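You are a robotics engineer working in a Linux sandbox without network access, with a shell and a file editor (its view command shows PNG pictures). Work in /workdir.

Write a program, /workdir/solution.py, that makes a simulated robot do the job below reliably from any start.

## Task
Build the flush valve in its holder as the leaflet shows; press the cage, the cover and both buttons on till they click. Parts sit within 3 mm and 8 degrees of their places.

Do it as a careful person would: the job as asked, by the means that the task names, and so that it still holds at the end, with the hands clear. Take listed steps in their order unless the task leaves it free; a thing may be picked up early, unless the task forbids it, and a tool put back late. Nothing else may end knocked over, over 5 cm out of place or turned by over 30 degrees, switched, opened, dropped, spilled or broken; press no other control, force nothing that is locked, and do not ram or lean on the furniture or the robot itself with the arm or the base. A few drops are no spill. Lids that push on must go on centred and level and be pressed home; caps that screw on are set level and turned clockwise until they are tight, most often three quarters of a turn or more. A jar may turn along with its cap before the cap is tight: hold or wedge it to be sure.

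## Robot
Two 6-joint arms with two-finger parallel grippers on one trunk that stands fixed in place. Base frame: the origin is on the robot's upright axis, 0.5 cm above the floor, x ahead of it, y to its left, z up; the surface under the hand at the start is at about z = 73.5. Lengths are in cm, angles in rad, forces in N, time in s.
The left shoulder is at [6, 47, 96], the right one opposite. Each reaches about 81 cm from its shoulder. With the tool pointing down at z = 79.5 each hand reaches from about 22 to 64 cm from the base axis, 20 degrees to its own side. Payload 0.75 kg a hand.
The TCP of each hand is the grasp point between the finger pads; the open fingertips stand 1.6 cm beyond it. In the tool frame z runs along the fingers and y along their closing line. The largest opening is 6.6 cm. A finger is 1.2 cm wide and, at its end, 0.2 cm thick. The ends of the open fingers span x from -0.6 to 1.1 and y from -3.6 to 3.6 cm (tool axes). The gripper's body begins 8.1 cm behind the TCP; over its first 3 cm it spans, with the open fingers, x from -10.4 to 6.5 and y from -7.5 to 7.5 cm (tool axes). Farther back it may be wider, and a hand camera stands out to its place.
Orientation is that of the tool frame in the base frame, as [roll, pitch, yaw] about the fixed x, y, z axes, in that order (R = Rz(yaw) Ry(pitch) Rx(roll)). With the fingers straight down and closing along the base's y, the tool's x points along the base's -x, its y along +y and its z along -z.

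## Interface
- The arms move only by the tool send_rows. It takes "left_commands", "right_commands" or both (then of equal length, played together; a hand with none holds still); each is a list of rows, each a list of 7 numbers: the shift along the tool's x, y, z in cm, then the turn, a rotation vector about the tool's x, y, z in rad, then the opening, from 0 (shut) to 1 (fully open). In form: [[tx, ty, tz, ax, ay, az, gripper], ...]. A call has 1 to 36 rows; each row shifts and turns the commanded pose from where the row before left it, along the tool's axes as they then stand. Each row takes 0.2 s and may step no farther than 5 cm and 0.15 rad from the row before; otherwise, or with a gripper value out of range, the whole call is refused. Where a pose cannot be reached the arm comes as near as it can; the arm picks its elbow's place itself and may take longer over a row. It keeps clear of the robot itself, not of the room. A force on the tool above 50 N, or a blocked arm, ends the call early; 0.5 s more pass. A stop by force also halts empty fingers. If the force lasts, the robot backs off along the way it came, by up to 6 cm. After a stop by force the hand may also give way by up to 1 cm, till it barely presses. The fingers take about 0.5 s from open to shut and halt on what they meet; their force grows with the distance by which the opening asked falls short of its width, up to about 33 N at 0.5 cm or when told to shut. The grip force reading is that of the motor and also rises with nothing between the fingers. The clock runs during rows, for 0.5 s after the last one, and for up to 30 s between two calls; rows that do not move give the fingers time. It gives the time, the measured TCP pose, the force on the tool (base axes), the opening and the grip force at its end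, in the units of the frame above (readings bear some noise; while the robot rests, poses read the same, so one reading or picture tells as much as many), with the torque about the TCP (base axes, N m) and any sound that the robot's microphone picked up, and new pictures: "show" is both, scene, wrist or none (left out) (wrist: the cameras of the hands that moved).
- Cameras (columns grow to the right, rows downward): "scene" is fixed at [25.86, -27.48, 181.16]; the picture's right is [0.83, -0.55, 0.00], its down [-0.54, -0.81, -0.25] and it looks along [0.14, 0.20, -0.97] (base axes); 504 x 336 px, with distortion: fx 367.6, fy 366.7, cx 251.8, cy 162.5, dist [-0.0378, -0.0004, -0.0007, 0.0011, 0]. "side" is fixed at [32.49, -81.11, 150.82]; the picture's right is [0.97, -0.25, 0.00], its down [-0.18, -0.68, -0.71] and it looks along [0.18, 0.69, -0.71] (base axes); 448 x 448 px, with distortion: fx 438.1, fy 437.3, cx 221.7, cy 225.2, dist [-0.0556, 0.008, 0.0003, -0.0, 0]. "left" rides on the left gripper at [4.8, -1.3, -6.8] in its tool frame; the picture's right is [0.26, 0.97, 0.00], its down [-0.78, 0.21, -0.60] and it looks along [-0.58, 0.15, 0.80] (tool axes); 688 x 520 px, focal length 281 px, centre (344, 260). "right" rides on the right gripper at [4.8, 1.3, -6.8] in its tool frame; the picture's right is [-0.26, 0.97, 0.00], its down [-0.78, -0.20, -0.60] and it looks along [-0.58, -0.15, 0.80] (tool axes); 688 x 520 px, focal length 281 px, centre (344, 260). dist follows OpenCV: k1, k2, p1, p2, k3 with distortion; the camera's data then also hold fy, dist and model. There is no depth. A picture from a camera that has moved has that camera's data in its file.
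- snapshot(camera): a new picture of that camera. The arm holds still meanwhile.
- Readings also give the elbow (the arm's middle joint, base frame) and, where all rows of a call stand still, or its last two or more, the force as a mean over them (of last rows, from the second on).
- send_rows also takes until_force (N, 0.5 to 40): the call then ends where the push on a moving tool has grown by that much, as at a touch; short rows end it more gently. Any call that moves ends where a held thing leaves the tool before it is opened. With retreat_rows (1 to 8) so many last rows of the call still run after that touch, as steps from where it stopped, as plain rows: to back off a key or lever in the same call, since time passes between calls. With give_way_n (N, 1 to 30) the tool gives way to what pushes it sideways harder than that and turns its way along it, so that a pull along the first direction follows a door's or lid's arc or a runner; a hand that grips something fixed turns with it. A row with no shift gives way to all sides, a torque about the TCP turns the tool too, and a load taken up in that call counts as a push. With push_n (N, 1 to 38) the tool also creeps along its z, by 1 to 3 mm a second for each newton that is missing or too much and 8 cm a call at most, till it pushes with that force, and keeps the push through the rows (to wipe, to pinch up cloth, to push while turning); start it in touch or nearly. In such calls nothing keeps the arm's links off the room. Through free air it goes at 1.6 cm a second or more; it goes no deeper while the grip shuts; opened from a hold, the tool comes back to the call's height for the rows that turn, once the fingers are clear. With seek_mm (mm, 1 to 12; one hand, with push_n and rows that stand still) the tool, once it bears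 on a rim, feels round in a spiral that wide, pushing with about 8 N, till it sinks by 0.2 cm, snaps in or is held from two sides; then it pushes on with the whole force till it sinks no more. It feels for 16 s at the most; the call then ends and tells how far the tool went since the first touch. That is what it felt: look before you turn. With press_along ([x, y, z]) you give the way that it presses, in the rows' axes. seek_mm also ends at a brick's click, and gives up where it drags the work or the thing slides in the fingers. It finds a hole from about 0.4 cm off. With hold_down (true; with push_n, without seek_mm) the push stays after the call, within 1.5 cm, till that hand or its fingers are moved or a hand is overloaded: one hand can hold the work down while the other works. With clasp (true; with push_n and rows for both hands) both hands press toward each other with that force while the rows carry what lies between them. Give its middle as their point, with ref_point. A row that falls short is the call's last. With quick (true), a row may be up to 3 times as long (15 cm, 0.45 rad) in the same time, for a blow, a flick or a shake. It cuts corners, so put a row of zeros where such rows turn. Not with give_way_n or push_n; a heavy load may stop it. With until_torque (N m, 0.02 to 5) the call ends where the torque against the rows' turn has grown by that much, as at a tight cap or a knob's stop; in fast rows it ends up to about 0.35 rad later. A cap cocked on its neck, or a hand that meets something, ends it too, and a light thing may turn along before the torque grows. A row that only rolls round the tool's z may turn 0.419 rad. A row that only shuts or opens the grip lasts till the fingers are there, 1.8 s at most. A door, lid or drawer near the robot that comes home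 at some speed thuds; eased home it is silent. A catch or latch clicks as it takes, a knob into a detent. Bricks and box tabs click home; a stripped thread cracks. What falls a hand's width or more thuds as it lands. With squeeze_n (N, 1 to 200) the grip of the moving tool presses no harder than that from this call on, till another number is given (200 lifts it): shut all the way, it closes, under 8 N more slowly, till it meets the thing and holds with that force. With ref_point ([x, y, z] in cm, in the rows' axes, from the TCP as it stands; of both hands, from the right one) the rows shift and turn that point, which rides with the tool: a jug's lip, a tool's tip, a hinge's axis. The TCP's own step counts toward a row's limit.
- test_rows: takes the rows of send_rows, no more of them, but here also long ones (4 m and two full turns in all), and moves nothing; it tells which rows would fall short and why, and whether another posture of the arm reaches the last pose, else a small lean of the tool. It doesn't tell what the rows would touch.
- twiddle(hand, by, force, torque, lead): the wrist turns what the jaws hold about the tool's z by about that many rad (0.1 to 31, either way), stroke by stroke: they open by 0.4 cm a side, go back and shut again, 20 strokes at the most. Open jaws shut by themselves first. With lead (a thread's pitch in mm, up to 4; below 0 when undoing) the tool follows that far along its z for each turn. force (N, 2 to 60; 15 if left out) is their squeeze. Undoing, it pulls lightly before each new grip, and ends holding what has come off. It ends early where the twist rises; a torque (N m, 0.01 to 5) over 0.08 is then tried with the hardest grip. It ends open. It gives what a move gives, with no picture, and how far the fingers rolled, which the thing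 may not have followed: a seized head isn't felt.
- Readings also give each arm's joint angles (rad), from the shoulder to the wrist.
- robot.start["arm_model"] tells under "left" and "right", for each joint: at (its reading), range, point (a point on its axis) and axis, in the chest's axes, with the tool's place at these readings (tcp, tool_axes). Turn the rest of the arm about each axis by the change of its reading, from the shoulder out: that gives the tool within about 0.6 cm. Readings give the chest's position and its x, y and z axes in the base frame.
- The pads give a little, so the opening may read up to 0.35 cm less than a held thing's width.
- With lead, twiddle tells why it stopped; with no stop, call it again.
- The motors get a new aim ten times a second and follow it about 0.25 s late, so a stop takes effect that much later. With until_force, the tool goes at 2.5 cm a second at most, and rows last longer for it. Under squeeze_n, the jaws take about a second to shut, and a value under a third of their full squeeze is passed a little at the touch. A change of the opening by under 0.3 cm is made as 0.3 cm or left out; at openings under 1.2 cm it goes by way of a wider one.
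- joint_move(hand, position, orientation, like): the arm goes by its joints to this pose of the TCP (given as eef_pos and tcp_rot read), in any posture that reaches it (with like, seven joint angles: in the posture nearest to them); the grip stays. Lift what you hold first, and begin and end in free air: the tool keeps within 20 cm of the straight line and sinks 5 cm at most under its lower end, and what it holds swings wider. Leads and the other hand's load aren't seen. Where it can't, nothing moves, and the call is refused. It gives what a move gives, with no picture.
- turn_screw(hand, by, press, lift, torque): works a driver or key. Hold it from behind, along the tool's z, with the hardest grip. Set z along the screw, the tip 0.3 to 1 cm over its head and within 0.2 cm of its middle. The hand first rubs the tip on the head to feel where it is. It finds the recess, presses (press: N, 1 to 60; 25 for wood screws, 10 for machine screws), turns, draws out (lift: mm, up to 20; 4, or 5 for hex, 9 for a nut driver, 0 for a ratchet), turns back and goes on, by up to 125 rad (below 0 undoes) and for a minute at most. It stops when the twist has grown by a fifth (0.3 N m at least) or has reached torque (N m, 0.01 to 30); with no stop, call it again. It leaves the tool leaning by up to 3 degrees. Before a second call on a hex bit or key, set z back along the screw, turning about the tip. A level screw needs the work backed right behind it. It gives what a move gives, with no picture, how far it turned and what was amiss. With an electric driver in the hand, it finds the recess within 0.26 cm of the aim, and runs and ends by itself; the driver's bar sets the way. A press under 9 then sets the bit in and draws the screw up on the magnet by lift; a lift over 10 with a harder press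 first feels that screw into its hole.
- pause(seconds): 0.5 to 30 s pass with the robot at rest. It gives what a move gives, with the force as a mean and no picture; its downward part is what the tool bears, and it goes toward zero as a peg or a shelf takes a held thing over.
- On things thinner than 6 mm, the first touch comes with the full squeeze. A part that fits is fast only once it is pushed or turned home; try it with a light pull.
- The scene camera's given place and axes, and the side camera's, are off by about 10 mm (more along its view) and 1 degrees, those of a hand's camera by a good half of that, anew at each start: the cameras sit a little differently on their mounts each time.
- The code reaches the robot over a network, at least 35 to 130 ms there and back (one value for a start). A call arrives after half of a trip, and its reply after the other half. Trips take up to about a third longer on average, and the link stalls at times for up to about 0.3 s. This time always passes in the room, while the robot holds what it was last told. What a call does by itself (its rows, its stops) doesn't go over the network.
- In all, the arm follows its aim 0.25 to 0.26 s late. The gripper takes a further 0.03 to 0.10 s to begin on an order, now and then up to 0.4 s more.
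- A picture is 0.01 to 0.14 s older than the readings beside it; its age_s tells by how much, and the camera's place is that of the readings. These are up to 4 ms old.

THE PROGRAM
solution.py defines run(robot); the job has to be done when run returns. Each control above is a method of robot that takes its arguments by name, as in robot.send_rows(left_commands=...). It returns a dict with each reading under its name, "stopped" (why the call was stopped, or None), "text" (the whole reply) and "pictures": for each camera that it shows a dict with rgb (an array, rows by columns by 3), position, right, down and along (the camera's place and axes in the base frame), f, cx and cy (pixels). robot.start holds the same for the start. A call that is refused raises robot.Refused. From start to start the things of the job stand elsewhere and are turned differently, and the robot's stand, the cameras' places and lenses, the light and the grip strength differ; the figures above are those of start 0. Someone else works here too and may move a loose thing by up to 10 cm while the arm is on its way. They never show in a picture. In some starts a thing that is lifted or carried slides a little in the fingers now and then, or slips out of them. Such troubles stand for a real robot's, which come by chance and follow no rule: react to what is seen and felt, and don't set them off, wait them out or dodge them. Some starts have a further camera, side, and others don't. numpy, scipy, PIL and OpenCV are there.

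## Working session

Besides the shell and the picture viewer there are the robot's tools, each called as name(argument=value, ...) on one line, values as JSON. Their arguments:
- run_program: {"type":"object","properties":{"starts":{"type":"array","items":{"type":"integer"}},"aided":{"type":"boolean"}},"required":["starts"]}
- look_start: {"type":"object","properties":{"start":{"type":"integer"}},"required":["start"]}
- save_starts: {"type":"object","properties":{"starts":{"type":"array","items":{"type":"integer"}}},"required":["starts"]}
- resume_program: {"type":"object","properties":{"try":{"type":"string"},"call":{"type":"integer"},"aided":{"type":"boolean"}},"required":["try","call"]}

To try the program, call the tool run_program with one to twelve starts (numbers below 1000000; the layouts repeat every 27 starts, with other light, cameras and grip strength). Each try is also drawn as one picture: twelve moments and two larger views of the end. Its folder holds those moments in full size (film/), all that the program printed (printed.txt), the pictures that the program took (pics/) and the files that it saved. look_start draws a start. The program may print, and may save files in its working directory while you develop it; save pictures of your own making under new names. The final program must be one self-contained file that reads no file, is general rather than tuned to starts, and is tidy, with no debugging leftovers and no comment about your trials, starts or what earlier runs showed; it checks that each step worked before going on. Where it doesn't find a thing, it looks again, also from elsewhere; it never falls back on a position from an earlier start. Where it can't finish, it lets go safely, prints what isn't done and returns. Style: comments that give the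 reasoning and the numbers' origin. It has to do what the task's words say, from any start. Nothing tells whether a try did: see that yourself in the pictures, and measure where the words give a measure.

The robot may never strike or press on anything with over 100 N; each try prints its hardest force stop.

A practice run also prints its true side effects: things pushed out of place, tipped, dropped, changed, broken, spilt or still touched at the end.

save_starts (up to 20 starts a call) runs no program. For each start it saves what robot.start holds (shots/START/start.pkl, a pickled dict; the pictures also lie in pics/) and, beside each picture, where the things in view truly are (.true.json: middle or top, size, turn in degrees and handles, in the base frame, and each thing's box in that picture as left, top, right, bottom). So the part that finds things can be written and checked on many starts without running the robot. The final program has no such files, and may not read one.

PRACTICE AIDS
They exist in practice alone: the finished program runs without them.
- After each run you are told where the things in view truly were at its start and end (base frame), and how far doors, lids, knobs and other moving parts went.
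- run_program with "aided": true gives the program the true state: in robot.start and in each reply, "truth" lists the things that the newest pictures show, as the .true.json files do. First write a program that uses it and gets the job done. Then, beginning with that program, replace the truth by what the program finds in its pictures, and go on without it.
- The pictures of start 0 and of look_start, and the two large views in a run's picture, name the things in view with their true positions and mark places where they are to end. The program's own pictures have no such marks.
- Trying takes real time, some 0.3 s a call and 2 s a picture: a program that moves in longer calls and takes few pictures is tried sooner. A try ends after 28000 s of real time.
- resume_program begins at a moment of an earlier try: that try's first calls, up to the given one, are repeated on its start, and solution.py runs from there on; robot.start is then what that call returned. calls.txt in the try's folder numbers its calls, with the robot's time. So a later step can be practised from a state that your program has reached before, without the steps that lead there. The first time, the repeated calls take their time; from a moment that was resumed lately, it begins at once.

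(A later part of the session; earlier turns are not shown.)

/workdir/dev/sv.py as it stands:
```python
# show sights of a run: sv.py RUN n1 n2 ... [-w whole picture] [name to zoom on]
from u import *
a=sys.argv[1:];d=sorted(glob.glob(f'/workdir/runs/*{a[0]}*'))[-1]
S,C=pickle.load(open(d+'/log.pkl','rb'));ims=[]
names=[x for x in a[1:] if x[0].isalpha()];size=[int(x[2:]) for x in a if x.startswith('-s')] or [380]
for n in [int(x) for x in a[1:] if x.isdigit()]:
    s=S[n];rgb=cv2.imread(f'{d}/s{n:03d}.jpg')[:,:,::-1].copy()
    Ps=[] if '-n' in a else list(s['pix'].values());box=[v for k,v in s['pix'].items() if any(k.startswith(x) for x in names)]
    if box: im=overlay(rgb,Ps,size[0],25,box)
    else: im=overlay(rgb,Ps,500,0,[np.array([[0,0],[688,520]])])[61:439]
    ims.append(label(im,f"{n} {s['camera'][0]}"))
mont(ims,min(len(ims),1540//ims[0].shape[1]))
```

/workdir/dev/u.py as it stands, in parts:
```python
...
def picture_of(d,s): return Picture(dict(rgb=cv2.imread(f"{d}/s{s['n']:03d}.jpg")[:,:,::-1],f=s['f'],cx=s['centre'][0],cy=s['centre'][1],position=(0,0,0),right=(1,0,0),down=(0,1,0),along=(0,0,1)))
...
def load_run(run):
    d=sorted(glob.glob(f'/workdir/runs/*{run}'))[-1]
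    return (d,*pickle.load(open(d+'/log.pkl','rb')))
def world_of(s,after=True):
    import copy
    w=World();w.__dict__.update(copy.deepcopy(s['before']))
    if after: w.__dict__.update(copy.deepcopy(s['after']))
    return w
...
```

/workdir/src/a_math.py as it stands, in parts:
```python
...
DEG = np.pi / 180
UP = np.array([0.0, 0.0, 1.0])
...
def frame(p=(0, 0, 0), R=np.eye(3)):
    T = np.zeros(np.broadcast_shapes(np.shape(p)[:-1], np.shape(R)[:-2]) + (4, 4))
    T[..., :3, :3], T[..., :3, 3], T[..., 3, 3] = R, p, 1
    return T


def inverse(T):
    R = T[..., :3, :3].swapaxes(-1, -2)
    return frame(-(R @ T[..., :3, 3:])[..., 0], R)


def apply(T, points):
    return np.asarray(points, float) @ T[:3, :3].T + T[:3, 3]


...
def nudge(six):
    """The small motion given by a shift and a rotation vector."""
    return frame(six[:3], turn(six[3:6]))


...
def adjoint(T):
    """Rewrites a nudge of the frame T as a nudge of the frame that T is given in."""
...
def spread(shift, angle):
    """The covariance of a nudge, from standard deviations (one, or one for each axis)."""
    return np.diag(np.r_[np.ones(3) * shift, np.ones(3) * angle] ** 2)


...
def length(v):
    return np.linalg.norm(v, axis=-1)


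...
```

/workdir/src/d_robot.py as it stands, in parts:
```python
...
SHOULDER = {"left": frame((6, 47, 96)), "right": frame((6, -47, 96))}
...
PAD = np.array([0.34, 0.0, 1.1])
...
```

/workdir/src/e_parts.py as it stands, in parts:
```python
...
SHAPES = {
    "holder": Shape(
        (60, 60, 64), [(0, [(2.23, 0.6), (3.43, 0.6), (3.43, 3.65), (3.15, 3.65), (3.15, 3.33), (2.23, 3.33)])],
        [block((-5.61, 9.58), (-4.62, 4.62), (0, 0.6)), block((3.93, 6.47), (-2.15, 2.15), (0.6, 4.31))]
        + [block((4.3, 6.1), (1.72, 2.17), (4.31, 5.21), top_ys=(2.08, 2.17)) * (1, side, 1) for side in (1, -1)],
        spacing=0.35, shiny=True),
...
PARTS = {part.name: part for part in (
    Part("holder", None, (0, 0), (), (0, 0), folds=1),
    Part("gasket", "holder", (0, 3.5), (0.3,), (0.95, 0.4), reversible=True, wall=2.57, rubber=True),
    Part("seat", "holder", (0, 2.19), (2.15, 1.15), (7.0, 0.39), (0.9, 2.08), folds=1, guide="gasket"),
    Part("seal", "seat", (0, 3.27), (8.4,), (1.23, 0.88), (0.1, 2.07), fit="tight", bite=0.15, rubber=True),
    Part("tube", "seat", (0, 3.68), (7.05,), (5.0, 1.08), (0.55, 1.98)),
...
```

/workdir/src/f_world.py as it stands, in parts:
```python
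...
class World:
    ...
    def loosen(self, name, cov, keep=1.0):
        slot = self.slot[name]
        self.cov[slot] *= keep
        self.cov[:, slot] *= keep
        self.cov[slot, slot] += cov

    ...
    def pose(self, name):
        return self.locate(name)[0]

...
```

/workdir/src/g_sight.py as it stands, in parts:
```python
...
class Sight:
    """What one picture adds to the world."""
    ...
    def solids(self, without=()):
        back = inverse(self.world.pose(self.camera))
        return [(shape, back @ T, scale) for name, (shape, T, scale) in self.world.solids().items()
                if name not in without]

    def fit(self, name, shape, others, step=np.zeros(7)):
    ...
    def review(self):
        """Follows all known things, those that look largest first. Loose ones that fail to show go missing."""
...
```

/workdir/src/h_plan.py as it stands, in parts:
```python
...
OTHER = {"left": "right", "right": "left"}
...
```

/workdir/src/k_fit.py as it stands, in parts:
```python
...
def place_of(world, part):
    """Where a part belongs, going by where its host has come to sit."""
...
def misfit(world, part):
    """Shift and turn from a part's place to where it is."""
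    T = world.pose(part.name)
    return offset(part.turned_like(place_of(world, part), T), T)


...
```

```bash
cd /workdir && cat > /tmp/t.py <<'E'
from u import *
from k_fit import place_of,misfit
d,S,C=load_run('023_start120')
first=True
for s in S:
    if 320<s['call']<715 and s['camera'].startswith('left'):
        w=world_of(s)
        if w.parent['pipe'] not in SHOULDER: continue
        e=misfit(w,PARTS['pipe'])
        if e[2]>2.2: continue
        t=s['truth']
        if first: print(t['overflow pipe'],t['valve seat']);first=False
        p=np.array(t['overflow pipe']['centre']);
        foot=w.pose('pipe')[:3,3]-place_of(w,PARTS['pipe'])[:3,3]
        mid=apply(w.pose('pipe'),SHAPES['pipe'].middle*w.scale)-place_of(w,PARTS['pipe'])[:3,3]
        print(s['n'],s['call'],'foot',(foot*10).round(1),'mid est',(mid*10).round(1)[:2],'true',((p-(51.2,3.4,83.5))*10).round(1), t['valve seat']['centre'],t['valve seat']['yaw'])
E
dev/py /tmp/t.py
```

```text
{'name': 'overflow pipe', 'centre': [51.4, 3.6, 85.5], 'size': [2.3, 2.3, 11.3], 'yaw': -3.0, 'tilt': 3, 'foot_top_z': [79.7, 91.2]} {'name': 'valve seat', 'centre': [51.1, 6.5, 80.8], 'size': [9.1, 5.5, 11.0], 'yaw': -87.0, 'tilt': 0, 'foot_top_z': [75.3, 86.3]}
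137 327 foot [ 1.4  1.2 18.9] mid est [1.3 1.2] true [ 2.  2. 20.] [51.1, 6.5, 80.8] -87.0
141 338 foot [ 2.2  3.1 18.4] mid est [1.6 2.1] true [ 2.  3. 19.] [51.1, 6.5, 80.8] -87.0
145 349 foot [-0.9 -1.1 18.6] mid est [-0.9 -0. ] true [ 0.  2. 19.] [51.1, 6.5, 80.8] -87.0
149 362 foot [ 0.8  2.3 19.3] mid est [0.8 2. ] true [ 1.  4. 20.] [51.1, 6.5, 80.8] -87.0
153 373 foot [ 1.3  0.1 18.9] mid est [1.6 0.6] true [ 2.  2. 19.] [51.1, 6.5, 80.8] -87.0
155 381 foot [ 0.7  0.  19. ] mid est [ 1. -0.] true [ 1.  2. 19.] [51.1, 6.5, 80.8] -86.0
159 392 foot [ 0.3  2.9 18.8] mid est [0.3 2.1] true [ 0.  4. 19.] [51.0, 6.5, 80.8] -87.0
163 405 foot [-0.1  0.2 19. ] mid est [0.3 0.6] true [ 0.  3. 19.] [51.0, 6.5, 80.8] -87.0
165 413 foot [ 0.1  1.7 19. ] mid est [0.5 1.1] true [ 0.  3. 19.] [51.0, 6.5, 80.8] -87.0
169 424 foot [-0.3  0.7 19. ] mid est [0.3 0.9] true [ 0.  3. 19.] [51.0, 6.5, 80.8] -87.0
171 432 foot [-0.3  1.1 19.1] mid est [0.  0.8] true [ 0.  3. 19.] [51.0, 6.5, 80.8] -87.0
181 464 foot [ 0.4  0.6 19. ] mid est [0.8 0.3] true [ 0.  3. 19.] [51.0, 6.5, 80.8] -87.0
183 471 foot [-1.4  1.  19. ] mid est [-1.6  0.4] true [-3.  3. 19.] [51.0, 6.5, 80.8] -87.0
187 483 foot [ 2.3  2.  19.1] mid est [2.2 2.2] true [ 1.  4. 20.] [51.0, 6.5, 80.8] -87.0
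191 494 foot [ 1.7  3.1 18.5] mid est [1.5 3.1] true [ 0.  4. 20.] [51.0, 6.5, 80.8] -87.0
195 507 foot [ 1.7  0.7 18.7] mid est [1.6 0.7] true [ 1.  3. 19.] [51.0, 6.5, 80.8] -87.0
199 517 foot [ 1.8  1.2 18.8] mid est [2.1 1.1] true [ 1.  3. 19.] [51.0, 6.5, 80.8] -87.0
203 530 foot [ 0.9 -0.1 18.7] mid est [1.1 0.2] true [ 0.  3. 19.] [51.0, 6.5, 80.8] -87.0
205 538 foot [ 1.8  0.5 18.9] mid est [1.7 0.2] true [ 1.  3. 20.] [51.0, 6.5, 80.8] -87.0
209 549 foot [ 2.3  2.6 18.2] mid est [2.2 2.4] true [ 1.  4. 19.] [51.0, 6.5, 80.8] -87.0
213 560 foot [ 1.   0.5 18.6] mid est [1.1 0.5] true [ 0.  3. 19.] [51.0, 6.5, 80.8] -87.0
215 568 foot [ 2.   2.7 18. ] mid est [1.5 2.6] true [ 0.  4. 19.] [51.0, 6.5, 80.8] -87.0
225 604 foot [ 1.   0.3 18.8] mid est [1.2 0.3] true [ 0.  3. 19.] [51.0, 6.5, 80.8] -87.0
227 611 foot [ 2.9  4.2 19.2] mid est [2.1 2.9] true [ 1.  5. 21.] [51.0, 6.5, 80.8] -87.0
231 623 foot [ 0.6  1.9 18. ] mid est [0.6 1.6] true [-1.  3. 19.] [51.0, 6.5, 80.8] -87.0
235 636 foot [ 1.7  1.3 18.2] mid est [2.2 1. ] true [ 1.  3. 19.] [51.0, 6.5, 80.8] -87.0
239 649 foot [ 1.   1.5 18.2] mid est [0.7 1.9] true [-1.  3. 19.] [51.0, 6.5, 80.8] -87.0
243 662 foot [-0.6 -2.2 16.8] mid est [-0.6 -1.4] true [-1.  1. 17.] [51.0, 6.5, 80.8] -86.0
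247 673 foot [ 2.4  3.4 18. ] mid est [1.9 2. ] true [ 1.  2. 19.] [51.1, 6.4, 80.8] -87.0
249 678 foot [-1.6 -4.3 20.9] mid est [-1.1 -2.4] true [-2. -2. 22.] [51.1, 6.4, 80.8] -87.0
251 688 foot [ 2.4  3.4 18.1] mid est [1.6 2.4] true [ 1.  3. 19.] [51.1, 6.4, 80.8] -87.0
253 693 foot [-1.5 -5.4 21.1] mid est [-1.3 -3.7] true [-2. -3. 22.] [51.1, 6.4, 80.8] -87.0
255 700 foot [-1.  -3.3 13.7] mid est [-0.5 -1.9] true [ 0.  0. 15.] [51.1, 6.5, 80.8] -86.0
257 711 foot [-1.5 -3.6 -0.9] mid est [-0.4 -0.7] true [0. 1. 0.] [51.0, 6.5, 80.8] -86.0
```

```bash
cd /workdir && python3 dev/sv.py 023_start120 162 163 256 257 pipe -s600
```

```text
(no output)
```

View /tmp/a.png

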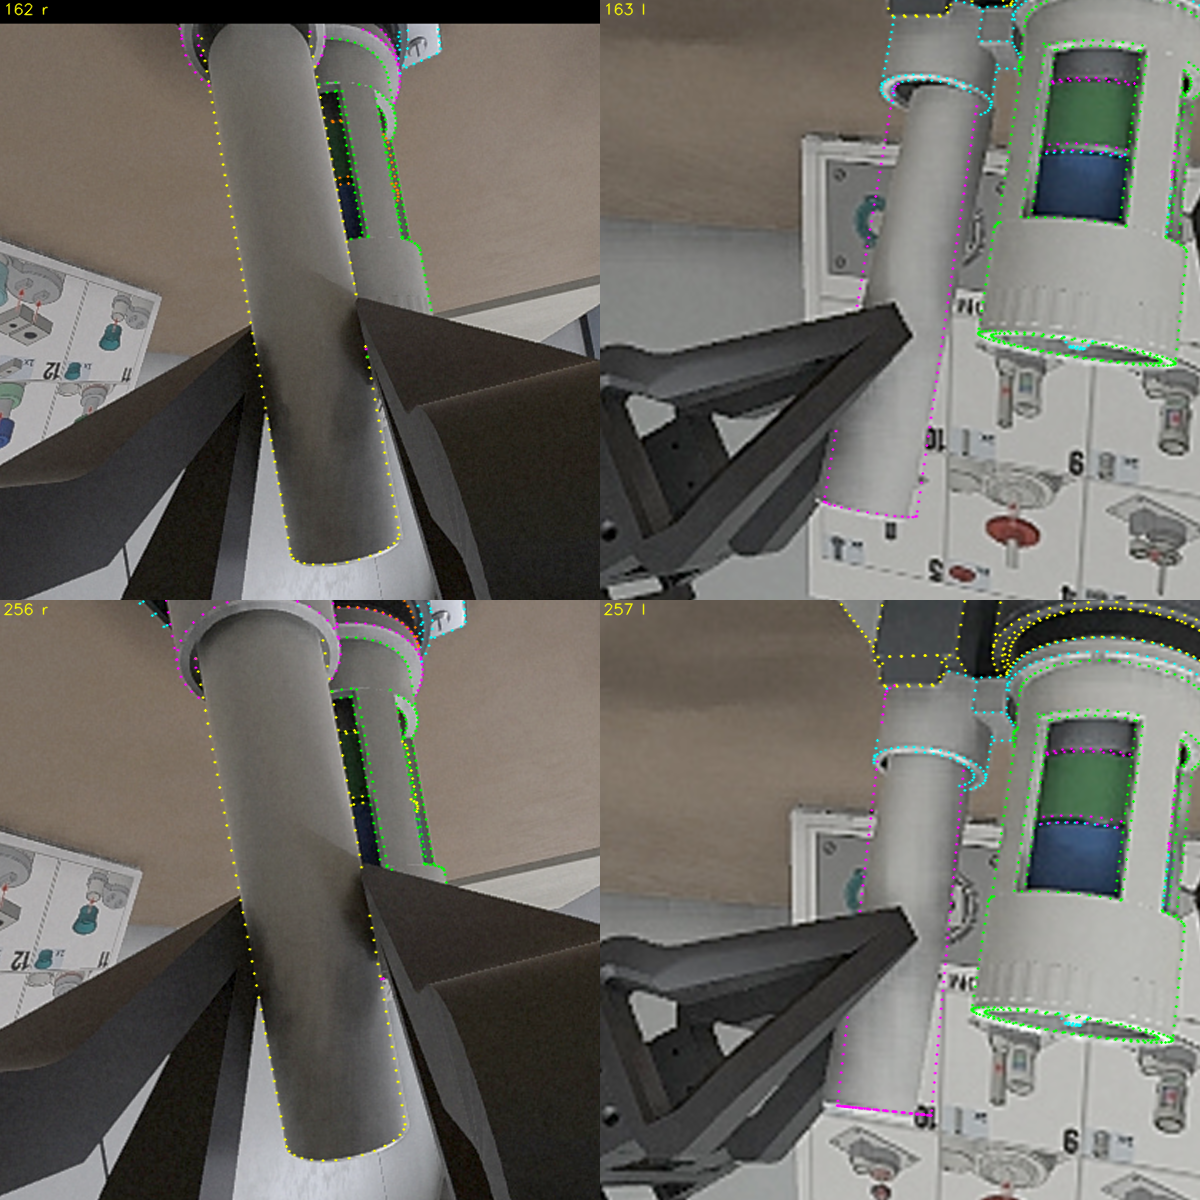

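```bash
cd /workdir && cat src/c_view.py; sed -n 1,150p src/g_sight.py
```

```text
from b_shape import *  #DEV


# ---------------------------------------------------------------------------
# Pictures, and the edges that a solid should show in them.
# ---------------------------------------------------------------------------
# Brightness and two colour differences, from red, green and blue.
OPPONENT = np.array([[1 / 3, 1 / 3, 1 / 3], [0.5, -0.5, 0.0], [0.29, 0.29, -0.58]], np.float32)
# The kind of colour that lies behind an outline; only the sense of the step to it is used.
BACKDROP = (120, 102, 86)


class Picture:
    """One picture with its lens and its gradients."""

    def __init__(self, data):
        self.rgb = np.ascontiguousarray(data["rgb"])
        self.f, self.centre = data["f"], np.array([data["cx"], data["cy"]])
        if "dist" in data:
            lens = np.array([[self.f, 0, data["cx"]], [0, data["fy"], data["cy"]], [0, 0, 1]])
            ideal = lens.copy()
            ideal[1, 1] = self.f
            self.rgb = cv2.undistort(self.rgb, lens, np.array(data["dist"], float), None, ideal)
        self.size = np.array(self.rgb.shape[1::-1])
        self.given = frame(data["position"], Rotation.from_matrix(
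            np.array([data["right"], data["down"], data["along"]]).T).as_matrix())
        image = cv2.GaussianBlur(self.rgb.astype(np.float32) @ OPPONENT.T, (0, 0), 0.7)
        self.gradients = [cv2.Scharr(image, -1, *axis, scale=1 / 32) for axis in ((1, 0), (0, 1))]
        # Most of a picture is plain, so the median gradient measures its grain.
        self.grain = 0.5 + 2.5 * float(np.median(np.abs(self.gradients[0][::3, ::3, 0])))

    def project(self, points):
        return points[..., :2] / np.maximum(points[..., 2:], 1e-3) * self.f + self.centre

    def rays(self, pixels):
        return np.c_[(pixels - self.centre) / self.f, np.ones(len(pixels))]

    def holds(self, pixels, border=3):
        return np.all((pixels > border) & (pixels < self.size - 1 - border), axis=-1)

    def strength(self, edges, pixels):
        """How strongly each expected edge shows at each of its trial pixels (edges x trials x 2)."""
        pixels = pixels.astype(np.float32)
        normal = edges.normal.astype(np.float32)
        step = sum(cv2.remap(g, pixels, None, cv2.INTER_LINEAR) * normal[:, k, None, None]
                   for k, g in enumerate(self.gradients))
        signed = np.einsum("ijk,ik->ij", step, edges.contrast)
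        return np.maximum(signed, -signed * edges.either_way[:, None])


def first_hit(solids, rays):
    """Casts rays from a camera at solids (shape, pose in the camera, scale)."""
    reach, which = np.full(len(rays), np.inf), np.full(len(rays), -1)
    normal = np.zeros((len(rays), 3))
    for k, (shape, T, scale) in enumerate(solids):
        t, n = shape.cast(inverse(T)[:3, 3] / scale, rays @ T[:3, :3] / scale)
        closer = t < reach
        reach[closer], which[closer], normal[closer] = t[closer], k, n[closer] @ T[:3, :3].T
    return reach, which, normal


class Edges:
    """The edge samples of one solid that a camera can see, with the contrast to expect."""

    def __init__(self, picture, solid, solids, up, most=400):
        shape, T, scale = solid
        local, along, out, keep = shape.edges(inverse(T)[:3, 3] / scale)
        point = apply(T, local * scale)
        keep &= (point[:, 2] > 1.5) & picture.holds(picture.project(point))
        index = np.flatnonzero(keep)
        index = index[np.linspace(0, len(index) - 1, min(len(index), 2 * most)).astype(int)]
        # A sample lifted 0.2 mm off its edge is in view if nothing lies before it.
        lifted = apply(T, (local[index] + 0.02 * out[index]) * scale)
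        index = index[first_hit(solids, lifted)[0] > 0.998]
        point = point[index]
        pixel = picture.project(point)
        run = (picture.project(point + 0.01 * along[index] @ T[:3, :3].T) - pixel) / 0.01
        normal = unit(run)[:, ::-1] * (1, -1)
        # The faces 1.5 px to either side tell the colour step. Light comes from above:
        # upright walls are about 0.4 darker in log brightness than level faces.
        colours = np.array([s[0].colour for s in solids] + [np.log(BACKDROP)])
        shiny = np.array([s[0].shiny for s in solids] + [False])
        reach, which, face = (a.reshape(2, len(index), *a.shape[1:]) for a in first_hit(
            solids, picture.rays(np.r_[pixel + 1.5 * normal, pixel - 1.5 * normal])))
        shade = np.where(which < 0, 0, 0.4 * (face @ up - 1))
        colour = (colours[which] + shade[..., None]) @ OPPONENT.T
        step = colour[0] - colour[1]
        tinted = length(step[:, 1:]) > 0.3
        either_way = ~tinted & ((np.abs(step[:, 0]) < 0.3) | shiny[which].any(0))
        step[:, 0] = np.where(either_way, np.copysign(0.4, step[:, 0]), step[:, 0] * np.where(tinted, 0.4, 1))
        # Creases inside one smooth face (where two pieces of the model meet) don't show.
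        with np.errstate(invalid="ignore"):
            seen = ((which[0] != which[1]) | (np.sum(face[0] * face[1], 1) < 0.9)
                    | (np.abs(reach[0] - reach[1]) > 0.5) | shape.shiny)
        self.index, self.local, self.pixel = index[seen], local[index[seen]], pixel[seen]
        self.normal = normal[seen]
        self.contrast = unit(step[seen]).astype(np.float32)
        self.either_way = either_way[seen].astype(np.float32)
        # Samples closer together than 3 px see the same pixels and share their say.
        self.weight = np.minimum(1, length(run[seen]) * shape.spacing / 3)

    def match(self, picture, pixel, span):
        """For each sample, the way along its normal to the likeliest edge, and how clear that is."""
        steps = np.arange(-int(span) - 2, int(span) + 3)
        strength = picture.strength(self, pixel[:, None] + steps[:, None] * self.normal[:, None])
        before, here, after = strength[:, :-2], strength[:, 1:-1], strength[:, 2:]
        peak = (here >= before) & (here > after) & (here > 0)
        way = steps[1:-1] + np.where(peak, (after - before) / (2 * (2 * here - before - after) + 1e-9), 0)
        merit = np.where(peak, np.sqrt(np.abs(here)), 0) * np.exp(-(way / span) ** 2)
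        best = np.arange(len(pixel)), merit.argmax(1)
        return way[best], peak[best] * here[best] ** 2 / (here[best] ** 2 + picture.grain ** 2)

    def shift_scores(self, picture, span, stride=1.5):
        """The share of the edges found when all are shifted alike, over a square of shifts."""
        steps = np.arange(-int(span / stride), int(span / stride) + 1) * stride
        shifts = np.stack(np.meshgrid(steps, steps), -1).reshape(-1, 2)
        strength = np.maximum(picture.strength(self, self.pixel[:, None] + shifts), 0)
        score = self.weight @ (strength / (strength + 2 * picture.grain)) / self.weight.sum()
        return shifts, score


def pixel_motion(picture, T, local):
    """How the pixels of a solid's points move with a nudge of its pose (points x 2 x 6)."""
    point = apply(T, local)
    lens = np.zeros((len(point), 2, 3))
    lens[:, 0, 0] = lens[:, 1, 1] = 1
    lens[:, :, 2] = -point[:, :2] / point[:, 2:]
    shift = (lens * (picture.f / point[:, 2, None, None])) @ T[:3, :3]
    return np.concatenate([shift, np.cross(local[:, None], shift)], 2)


class Fit:
    """Lays a solid's edges on those in a picture.

    The seven unknowns are a nudge of its pose and a change of its scale; prior is their
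    covariance. amount tells how much edge is in view, support which share of it was found.
    """

    def __init__(self, picture, solid, others, up, prior, step=np.zeros(7)):
        self.picture, self.solid, self.others, self.up = picture, solid, others, up
        self.step, self.support, self.surprise = step, 0.0, 0.0
        if not self._trace():
            return
        # Shadows and blur shift an outline by some 0.3 px, and fatten or thin it
        # by as much, which looks like a change of scale.
        shift = 0.3 * length(solid[1][:3, 3]) / picture.f
        self.slack = np.diag(np.r_[[shift] * 3, [0.3 * DEG] * 3, 0.002 + 0.3 / self.edges.pixel.std(0).sum()] ** 2)
        prior = prior + self.slack
        stiffness = np.linalg.inv(prior)
        span = self._shift(prior)
        rounds = 4 + int(3 * np.log(span / 2))
        for k, span in enumerate(np.maximum(span * 0.72 ** np.arange(rounds), 2)):
            if k % 3 == 1 and not self._trace():
                return
            pixel, motion = self._pixels()
            way, clear = self.edges.match(picture, pixel, span)
            J = np.einsum("ij,ijk->ik", self.edges.normal, motion)
            # A match is trusted to a third of the span that was searched, strays less.
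            weight = clear * self.edges.weight / ((span / 3) ** 2 + way ** 2)
            self.information = J.T @ (J * weight[:, None])
            self.step = self.step + np.linalg.solve(self.information + stiffness,
                                                    J.T @ (weight * way) - stiffness @ self.step)
        say = self.edges.weight * (1 - 0.5 * self.edges.either_way)
        self.found = np.sqrt(clear) * np.exp(-(way / 1.3) ** 2)
        self.support = say @ self.found / say.sum()
        self.pull = stiffness @ self.step
        self.surprise = np.sqrt(self.step @ self.pull)

    @property
    def placed(self):
        shape, T, scale = self.solid
        return shape, T @ nudge(self.step), scale + self.step[6]

    @property
    def merit(self):
        return self.support - 0.004 * self.surprise ** 2

    def _trace(self):
        self.edges = Edges(self.picture, self.placed, [self.placed] + self.others, self.up)
        self.amount = self.edges.weight.sum()
        return self.amount > 12

    def _pixels(self):
        _, T, scale = self.placed
        local = self.edges.local
        motion = pixel_motion(self.picture, T, local * scale)
        return (self.picture.project(apply(T, local * scale)),
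                np.concatenate([motion, motion[..., :3] @ local[..., None]], 2))

    def _shift(self, prior):
        """Slides the whole outline to where it fits best; gives the span that is left to search."""
        motion = self._pixels()[1]
        mean = motion.mean(0)
        doubt = mean @ prior @ mean.T + np.eye(2)
        span = min(3 * np.sqrt(doubt.diagonal().max()), 45)
        if span > 4:
            shifts, score = self.edges.shift_scores(self.picture, span)
            score -= 0.005 * np.sum(shifts @ np.linalg.inv(doubt) * shifts, 1)
            gain = prior @ mean.T @ np.linalg.inv(doubt)
            self.step = self.step + gain @ shifts[score.argmax()]
            prior = prior - gain @ mean @ prior
        J = np.einsum("ij,ijk->ik", self.edges.normal, motion)
        return np.clip(2.5 * np.sqrt(np.mean(np.sum(J @ prior * J, 1))), 2.5, 50)
from f_world import *  #DEV


# ---------------------------------------------------------------------------
# Reading a picture: following what is known, and recognising what is not.
# ---------------------------------------------------------------------------
def muted(hue):
    """Cameras differ most in how strong a strong colour comes out, so those are all made alike."""
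    return unit(hue) * 0.7 * np.tanh(length(hue) / 0.7)


def grown(mask, border=0):
    """A mask made one pixel wider all round."""
    return cv2.dilate(mask.astype(np.uint8), np.ones((3, 3)), borderValue=border) > 0


def leading(guesses, most):
    """The best few of some guesses, which begin with their scores."""
    guesses = sorted(guesses, key=lambda guess: -guess[0])[:most]
    return [guess for guess in guesses if guess[0] > max(guesses[0][0] - 0.2, 0.3)]


class Sight:
    """What one picture adds to the world."""

    def __init__(self, world, picture, side):
        self.world, self.picture, self.side, self.camera = world, picture, side, side + " camera"
        self.readings = [(side, world.joints[side], world.gap[side]) for side in SHOULDER]
        self.fits, self.seen, self.riddles = {}, set(), []

    def again(self):
        """Takes the world's arms back to the moment of this picture, to read it anew."""
        for reading in self.readings:
            self.world.read_arm(*reading)
        return Sight(self.world, self.picture, self.side)

    def read(self, search=False, fingers=False):
        if fingers:
            # The mount is least sure along the view, where an error isn't a mere shift of the outline.
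            along = self.world.value[self.camera][:3, 2]
            self.follow(self.side, [np.r_[along * depth, 0, 0, 0, 0] for depth in (0, -0.8, 0.8)])
        self.review()
        if search:
            self.search()

    def solids(self, without=()):
        back = inverse(self.world.pose(self.camera))
        return [(shape, back @ T, scale) for name, (shape, T, scale) in self.world.solids().items()
                if name not in without]

    def fit(self, name, shape, others, step=np.zeros(7)):
        world = self.world
        T, J = world.seen_from(self.camera, name)
        # Only what lies near the line of sight can hide it or stand behind it.
        line = apply(T, shape.middle)
        others = [(s, P, scale) for s, P, scale in others
                  if length(np.cross(apply(P, s.middle), unit(line)))
                  < s.radius + 2 + 1.3 * shape.radius * length(apply(P, s.middle)) / length(line)]
        solid = shape, T, 1 if name in SHOULDER else world.scale
        return Fit(self.picture, solid, others, world.pose(self.camera)[2, :3], J @ world.cov @ J.T, step)

    def accept(self, name, fit):
        self.world.learn(self.world.seen_from(self.camera, name)[1], fit)
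        self.seen.add(name)
        self.fits[name] = fit

    def follow(self, name, steps=(np.zeros(7),)):
        """Refines a known pose, starting from each of some guesses. Gives the best fit, taken or not."""
        shape = SHAPES.get(name) or hand_shapes(self.world.gap[name])[0]
        others = self.solids({name} | self.world.missing)
        fit = max((self.fit(name, shape, others, step) for step in steps), key=lambda f: f.merit)
        # An outline laid on the wrong edges seldom finds 0.4 of its own; the right ones give 0.6 to 0.9.
        if fit.merit > (0.6 if name in self.world.missing else 0.4):
            self.accept(name, fit)
        return fit

    def review(self):
        """Follows all known things, those that look largest first. Loose ones that fail to show go missing."""
        world = self.world
        eye = world.pose(self.camera)[:3, 3]
        for name in sorted(world.things, key=lambda n: length(world.pose(n)[:3, 3] - eye) / SHAPES[n].radius):
            self.fits[name] = fit = self.follow(name)
            if name in self.seen:
                world.missing.discard(name)
            elif world.loose(name) and fit.amount > 40 and fit.support < 0.25 and length(fit.solid[1][:3, 3]) < 45:
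                world.missing.add(name)

    def guess(self, name, T, doubt, others, parent=None):
        """Tries a part at a pose, without learning from it."""
        self.world.put("guess", T, doubt, parent)
        return self.fit("guess", SHAPES[name], others)

    def mark_score(self, fit):
        """How plainly a button shows the mark of the face that should be in view: its dot or its pocket."""
        shape, T, scale = fit.placed
        height = fit.edges.local[:, 2]
        mark = (height == shape.height) | (height < 0)
        score = 0.5 * (fit.found[mark].mean() - 0.5) if fit.support and mark.any() else 0
        # The dot is mostly 0.4 to 0.9 darker, in log brightness, than the face all round it.
        rim = shape.points[shape.points[:, 2] == shape.height] * scale
        pixels = self.picture.project(np.array([apply(T, rim * (r, r, 1)) for r in (0.5, 1.45)]))
        inner, outer = np.log(cv2.remap(self.picture.rgb, pixels.astype(np.float32), None, cv2.INTER_LINEAR).mean(-1) + 8)
        return score + (T[:3, 2] @ unit(T[:3, 3]) < -0.3) * np.clip(np.percentile(outer - inner, 10) - 0.25, 0, 0.25)

    def confirm(self, part):
        """Checks a loose part against its look-alikes: itself turned or on another face, or the other button."""
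        world, name = self.world, part.name
        if not world.loose(name) or name in world.missing or self.fits[name].amount < 20:
            return
        T, others = world.pose(name), self.solids({name} | world.missing)
        level = T[:3, 2 if abs(T[2, 2]) < 0.8 else 0]
        # Once a button has been in the hand, it can only be mistaken for the other one where that one lies.
        kinds = [p for p in PARTS.values() if p is part or p.boxy and part.boxy and world.loose(p.name) and (
            name not in world.handled or p.name in world.things and length(offset(T, world.pose(p.name))[:3]) < 2)]
        rivals = [(kind, kind.resting(rot_z(yaw) @ rest, apply(T, part.shape.middle * world.scale), world.scale))
                  for kind in kinds for rest in kind.rests
                  for yaw in np.arctan2(level[1], level[0]) + np.arange(4) * 90 * DEG]
        rivals += [(part, T @ spin) for spin in part.false_spins if part.folds > 1 or abs(T[2, 2]) > 0.99]

        def score(rival):
            kind, pose = rival
            fit = self.guess(kind.name, pose, world.footing(kind, pose, 0.3, 8 * DEG), others)
            # Standing upright is likeliest, and a button's mark settles the matter.
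            return fit.merit + 0.06 * (tilt_of(pose) < 0.1) + 0.04 * (pose is T) + (self.mark_score(fit) if kind.boxy else 0)

        kind, pose = max([(part, T)] + rivals, key=score)
        if kind is not part or length(offset(T, part.turned_like(pose, T))[3:]) > 0.25:
            note("confirm", name, tilt_of(T) / DEG, score((part, T)), kind.name, tilt_of(pose) / DEG, score((kind, pose)))  #DEV
            world.missing = (world.missing | {name}) - {kind.name}
            self.enter(kind.name, pose, world.missing)
        if self.fits[name].merit < 0.45 and self.fits[name].amount > 40:
            world.missing.add(name)

    def ground(self):
        """The rays of every second pixel, where they meet the table's plane, and which do so in reach."""
        C = self.world.pose(self.camera)
        columns, rows = np.meshgrid(*(np.arange(0, n, 2) for n in self.picture.size))
        rays = self.picture.rays(np.c_[columns.ravel(), rows.ravel()]).reshape(*rows.shape, 3)
        way = rays @ C[:3, :3].T
        spots = C[:3, 3] + way * C[2, 3] / np.maximum(-way[..., 2:], 1e-3)
        near = np.min([length(spots[..., :2] - T[:2, 3]) for T in SHOULDER.values()], 0) < 85
        return rays, spots, near & (length(spots - C[:3, 3]) < 70) & (spots[..., 0] > 10)

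    def colours(self):
        """For every second pixel: log colour, the table's colour there, and whether the robot hides it."""
        rays, spots, near = self.ground
        robot = first_hit(self.solids(PARTS), rays.reshape(-1, 3))[1].reshape(near.shape) >= 0
        robot = grown(grown(robot))
```

```bash
cd /workdir && W=100 dev/lg 023_start120 299 345 'settle|sink'; cat > /tmp/t.py <<'E'
from u import *
from k_fit import place_of,misfit
d,S,C=load_run('023_start120')
for n in (133,135,137,141,163,181,225,255):
    s=S[n];w=world_of(s,False);si=Sight(w,picture_of(d,s),s['camera'].split()[0])
    si.review()
    A=adjoint(inverse(w.value['pipe'])@frame(PAD))
    base=w.value['pipe']
    w.loosen('pipe',A@spread((.2,.05,.2),(1*DEG,3*DEG,1*DEG))@A.T)
    others=si.solids({'pipe'})
    out=[]
    for piv in (0,-2,2,-4,4):
      for x in (0,-.2,.2):
        st=np.r_[A@(0,0,0,0,piv*DEG,0),0]; ax=np.cross(inverse(base)[:3,1],UP); st[:3]+=ax*x
        f=si.fit('pipe',SHAPES['pipe'],others,st)
        T=w.pose('pipe')@nudge(f.step)
        out.append((round(f.support,2),round(f.surprise,1),round(10*(T[:3,3]-place_of(w,PARTS['pipe'])[:3,3])[1],1)))
    print(n,round(si.fits['pipe'].support,2),[tuple(map(float,o)) for o in [out[0]]+sorted(out)[::-1][:6]])
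E
dev/py /tmp/t.py
```

```text
299 #128 r 9
299 placed [8.7 6.8] [-0.5 0.1 -0.1 -0.2 -0.1 -0.4]
299 == pipe
299 plan pipe right tilt 50 stops 0 costs 0.00 0.58
301 #129 r 2
305 #130 r 2
307 gap 2.27 expected 2.40 24.90
309 #131 r 2 pipe:0.85/1.0
310 travel room 0.50 3.66 0.89
312 #132 r 5 pipe:0.82/0.7
312 in hand change [-1.8 -0.1 0. -0. 1.5 -0. ] 2.27
313 #133 l 10 pipe:0.58/2.2
313 error [3.2 -2.1 47. -0.9 -1.1 -0. ] [1. -2.4 47.5 -0.9 -0. -0. ]
317 #134 r 4 pipe:0.81/0.7
318 #135 l 10 pipe:0.55/1.8
318 error [0.5 1.1 26.9 0.1 -0.2 0. ] [0.4 1.1 26.3 0.2 -0.1 0. ]
326 #136 r 5 pipe:0.76/0.3
327 #137 l 10 pipe:0.48/1.5
327 error [1.8 -1. 19.9 -0.2 -0.2 -0. ] [2. -1.2 18.9 -0.2 -0.2 -0. ]
330 #138 r 4 pipe:0.81/0.4
331 #139 l 10 pipe:0.53/2.2
331 error [0.5 2.1 28.1 0.1 -0.1 0. ] [0.4 1.9 28.4 0.2 0.1 -0. ]
337 #140 r 5 pipe:0.75/0.2
338 #141 l 10 pipe:0.50/3.2
338 error [2.2 -1. 19.5 -0.2 -0.3 -0. ] [3.6 -1.1 18.4 -0.3 -1.2 -0. ]
341 #142 r 4 pipe:0.82/0.7
342 #143 l 10 pipe:0.48/2.5
342 error [-1.4 0.1 26.4 -0.1 0.2 0. ] [-1.8 0.1 26.6 -0.1 0.4 0. ]
133 0.58 [(0.87, 1.0, 4.2), (0.87, 1.0, 4.2), (0.86, 1.0, 4.5), (0.86, 1.0, 4.5), (0.86, 1.0, 4.5), (0.86, 1.0, 4.5), (0.86, 1.0, 4.5)]
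135 0.55 [(0.81, 1.0, 4.3), (0.83, 1.5, 4.1), (0.83, 1.5, 4.1), (0.82, 1.0, 4.4), (0.82, 1.0, 4.4), (0.82, 1.0, 4.3), (0.81, 1.1, 4.3)]
137 0.48 [(0.58, 0.9, -0.9), (0.81, 1.2, 4.6), (0.81, 1.2, 4.6), (0.81, 1.1, 4.6), (0.81, 1.1, 4.5), (0.8, 1.2, 4.7), (0.8, 1.0, 4.5)]
141 0.49 [(0.83, 0.9, 5.4), (0.85, 0.9, 5.3), (0.84, 0.9, 5.4), (0.84, 0.9, 5.4), (0.84, 0.9, 5.4), (0.84, 0.9, 5.4), (0.84, 0.9, 5.4)]
163 0.53 [(0.6, 0.8, -0.3), (0.83, 1.5, 5.6), (0.83, 1.5, 5.6), (0.83, 1.5, 5.6), (0.83, 1.5, 5.6), (0.83, 1.5, 5.6), (0.62, 0.7, -0.3)]
181 0.51 [(0.63, 1.0, -0.3), (0.82, 1.5, 5.7), (0.82, 1.5, 5.7), (0.82, 1.5, 5.7), (0.82, 1.4, 5.7), (0.8, 1.4, 5.6), (0.8, 1.4, 5.5)]
225 0.5 [(0.54, 0.6, -0.2), (0.82, 1.3, 5.2), (0.82, 1.3, 5.2), (0.82, 1.3, 5.2), (0.82, 1.3, 5.2), (0.82, 1.3, 5.2), (0.65, 1.3, 5.1)]
255 0.59 [(0.77, 1.2, 0.6), (0.78, 1.3, 0.7), (0.78, 1.3, 0.7), (0.78, 1.3, 0.7), (0.78, 1.3, 0.7), (0.77, 1.3, 0.7), (0.77, 1.2, 0.6)]
```

```bash
cd /workdir && cat > /tmp/t.py <<'E'
import glob,re,numpy as np,collections
out=collections.defaultdict(list)
for f in sorted(glob.glob('/workdir/runs/02[0-3]*/log.txt')):
    p=None;seen=set()
    for l in open(f):
        w=l.split()
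        if len(w)<3: continue
        if w[1]=='==': p=w[2]
        if w[1]=='gap' and p not in seen: out[p].append((float(w[2]),float(w[4]),float(w[5]),f.split('/')[-2]));seen.add(p)
for p in ('pipe','tube','green','cage'):
    v=sorted(out[p],key=lambda x:x[1])
    print(p,' '.join(f'{e:.2f}:{(g-e)*10:.1f}({F:.0f})' for g,e,F,r in v))
E
python3 /tmp/t.py; cat > /tmp/t2.py <<'E'
from u import *
from k_fit import place_of,misfit
import collections
for run in sorted(glob.glob('/workdir/runs/023*')):
  d,S,C=load_run(run.split('/')[-1]);done=collections.Counter();res=[]
  for s in S:
    a=s['before'];side=s['camera'].split()[0]
    held=[n for n in PARTS if a['parent'].get(n)==OTHER[side]]
    if not held or done[held[0]]>=2: continue
    name=held[0];done[name]+=1
    w=world_of(s,False);si=Sight(w,picture_of(d,s),side)
    si.review()
    A=adjoint(inverse(w.value[name])@frame(PAD))
    base=w.value[name];P0=w.pose(name)
    w.loosen(name,A@spread((.2,.05,.2),(1*DEG,3*DEG,1*DEG))@A.T)
    others=si.solids({name})
    fs=[si.fit(name,SHAPES[name],others,np.r_[A@(0,0,z,0,piv*DEG,0),0]) for piv,z in ((0,0),(-3,0),(3,0),(0,.25),(0,-.25))]
    f=max(fs,key=lambda f:f.merit)
    dd=length(f.step[:2])*10
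    if f.support>si.fits[name].support+.05 or dd>1: res.append(f"{name}#{s['n']}:{si.fits[name].support:.2f}>{f.support:.2f}({dd:.1f})")
  print(run[-3:],*res,flush=True)
E
dev/py /tmp/t2.py
```

```text
pipe 2.40:-1.3(25) 2.41:-1.4(33) 2.42:-0.9(29) 2.46:-1.3(33) 2.46:-1.5(33) 2.47:-1.3(33) 2.47:-1.3(33) 2.47:-1.3(30) 2.48:-1.0(33) 2.48:-1.4(30) 2.48:-1.3(31) 2.50:-1.8(33) 2.50:-1.4(33) 2.50:-1.5(33) 2.51:-0.9(32) 2.51:-1.7(33) 2.52:-1.4(24) 2.52:-1.2(33) 2.52:-1.4(33) 2.52:-1.4(29) 2.52:-1.7(32) 2.55:-1.1(33) 2.55:-0.9(33) 2.55:-1.0(33) 2.55:-1.3(32) 2.58:-1.2(29) 2.58:-1.0(33) 2.62:-1.1(33) 2.62:-1.6(33) 2.62:-1.6(24) 2.64:-1.0(26) 2.64:-1.0(27) 2.64:-1.2(26)
tube 2.03:-1.1(32) 2.03:-1.2(25) 2.04:-1.2(29) 2.07:-0.9(33) 2.08:-1.4(33) 2.08:-0.9(30) 2.08:-0.9(33) 2.09:-1.1(30) 2.09:-1.3(33) 2.09:-1.3(30) 2.09:-1.4(32) 2.09:-1.2(31) 2.11:-1.5(33) 2.11:-1.5(34) 2.11:-0.9(33) 2.11:-1.1(33) 2.12:-1.0(24) 2.12:-1.0(33) 2.12:-1.3(34) 2.12:-1.0(29) 2.13:-1.2(32) 2.15:-1.6(33) 2.15:-1.3(33) 2.15:-1.4(33) 2.15:-1.3(32) 2.16:-1.1(33) 2.18:-1.1(29) 2.18:-1.1(33) 2.20:-1.0(24) 2.21:-1.2(34) 2.21:-1.0(33) 2.23:-1.2(27) 2.23:-1.2(27) 2.23:-1.1(26) 3.90:-1.0(33)
green 3.90:-1.0(25) 3.92:-1.5(29) 3.92:-1.7(33) 4.00:-1.2(33) 4.00:-1.9(33) 4.01:-1.6(33) 4.02:-1.5(33) 4.02:-2.4(30) 4.03:-2.1(30) 4.03:-2.2(33) 4.03:-2.2(30) 4.03:-1.5(31) 4.05:-1.9(33) 4.06:-1.4(33) 4.06:-1.4(33) 4.07:-1.8(33) 4.08:-2.3(33) 4.09:-1.3(24) 4.09:-2.4(33) 4.09:-2.3(33) 4.09:-2.0(29) 4.09:-2.1(32) 4.15:-1.6(33) 4.15:-1.8(32) 4.15:-2.1(33) 4.15:-1.2(33) 4.15:-2.5(33) 4.20:-2.4(29) 4.20:-2.2(33) 4.25:-1.8(33) 4.25:-2.2(32) 4.25:-1.9(24) 4.29:-1.6(27) 4.29:-1.1(27) 4.29:-1.2(26)
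cage 4.82:-1.0(25) 4.84:-1.7(33) 4.85:-1.5(29) 4.94:-1.4(33) 4.95:-1.6(33) 4.96:-1.7(33) 4.96:-1.8(34) 4.96:-1.6(31) 4.97:-1.5(30) 4.98:-1.7(30) 4.98:-1.6(33) 4.98:-1.5(31) 5.01:-1.7(33) 5.01:-1.6(33) 5.02:-1.8(32) 5.03:-1.3(33) 5.04:-1.4(34) 5.05:-1.5(24) 5.05:-1.6(34) 5.05:-1.5(29) 5.06:-1.0(33) 5.06:-1.0(32) 5.13:-1.0(33) 5.13:-1.5(33) 5.13:-1.7(32) 5.13:-1.0(33) 5.13:-1.6(33) 5.19:-1.8(29) 5.19:-1.9(33) 5.25:-1.0(33) 5.25:-1.0(24) 5.26:-1.3(33) 5.30:-1.5(28) 5.30:-1.5(25) 5.31:-1.7(27)
116 green float#124:0.71>0.76(0.4) blue float#137:0.68>0.74(0.5) cage#152:0.73>0.75(1.1) small button#227:0.53>0.72(0.4) small button#229:0.61>0.71(0.1)
118 green float#90:0.67>0.72(0.5) blue float#105:0.63>0.70(0.7) big button#184:0.54>0.63(0.2) big button#186:0.63>0.70(0.1) small button#202:0.58>0.67(0.4) small button#204:0.52>0.65(0.4)
119 seat#47:0.69>0.70(1.1) pipe#148:0.89>0.89(1.0) funnel#182:0.78>0.84(0.7) big button#199:0.65>0.70(0.1) big button#201:0.63>0.71(0.2) small button#217:0.53>0.74(0.2) small button#219:0.63>0.74(0.2)
120 seal#66:0.68>0.75(0.2) pipe#133:0.58>0.87(3.8) pipe#135:0.55>0.81(3.7) big button#310:0.64>0.71(0.4) big button#312:0.68>0.73(0.2) small button#327:0.67>0.74(0.5) small button#329:0.63>0.72(0.3)
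121 seal#84:0.62>0.67(0.3) cage#150:0.77>0.77(1.2) small button#225:0.51>0.67(0.1) small button#227:0.56>0.70(0.4)
135 pipe#165:0.83>0.88(1.3) small button#231:0.48>0.80(0.6) small button#233:0.56>0.75(1.1)
136 seal#64:0.58>0.65(0.1) seal#66:0.76>0.82(0.3) funnel#173:0.82>0.91(0.4) big button#186:0.70>0.79(0.3) big button#188:0.76>0.81(0.1)
137 seal#64:0.69>0.75(0.1) green float#90:0.67>0.74(1.3) big button#188:0.66>0.75(0.5) big button#190:0.65>0.70(0.6) small button#203:0.71>0.76(0.2)
138 seal#64:0.66>0.71(0.3) seal#66:0.62>0.71(0.9) blue float#124:0.57>0.65(0.7) cage#137:0.74>0.75(1.7) pipe#154:0.55>0.85(0.8) pipe#156:0.79>0.83(1.1) big button#203:0.74>0.79(0.1) small button#222:0.65>0.76(0.4) small button#224:0.64>0.73(0.4)
139 seat#47:0.71>0.72(1.1) green float#114:0.70>0.76(0.2)
140 tube#77:0.77>0.82(1.0) pipe#137:0.83>0.84(1.7) big button#188:0.61>0.70(0.5) small button#205:0.71>0.79(0.2)
141 seat#75:0.70>0.73(1.1) pipe#163:0.69>0.81(1.9) big button#212:0.72>0.78(0.5) big button#214:0.66>0.76(0.7) small button#225:0.50>0.73(0.2) small button#227:0.51>0.65(1.1)
```

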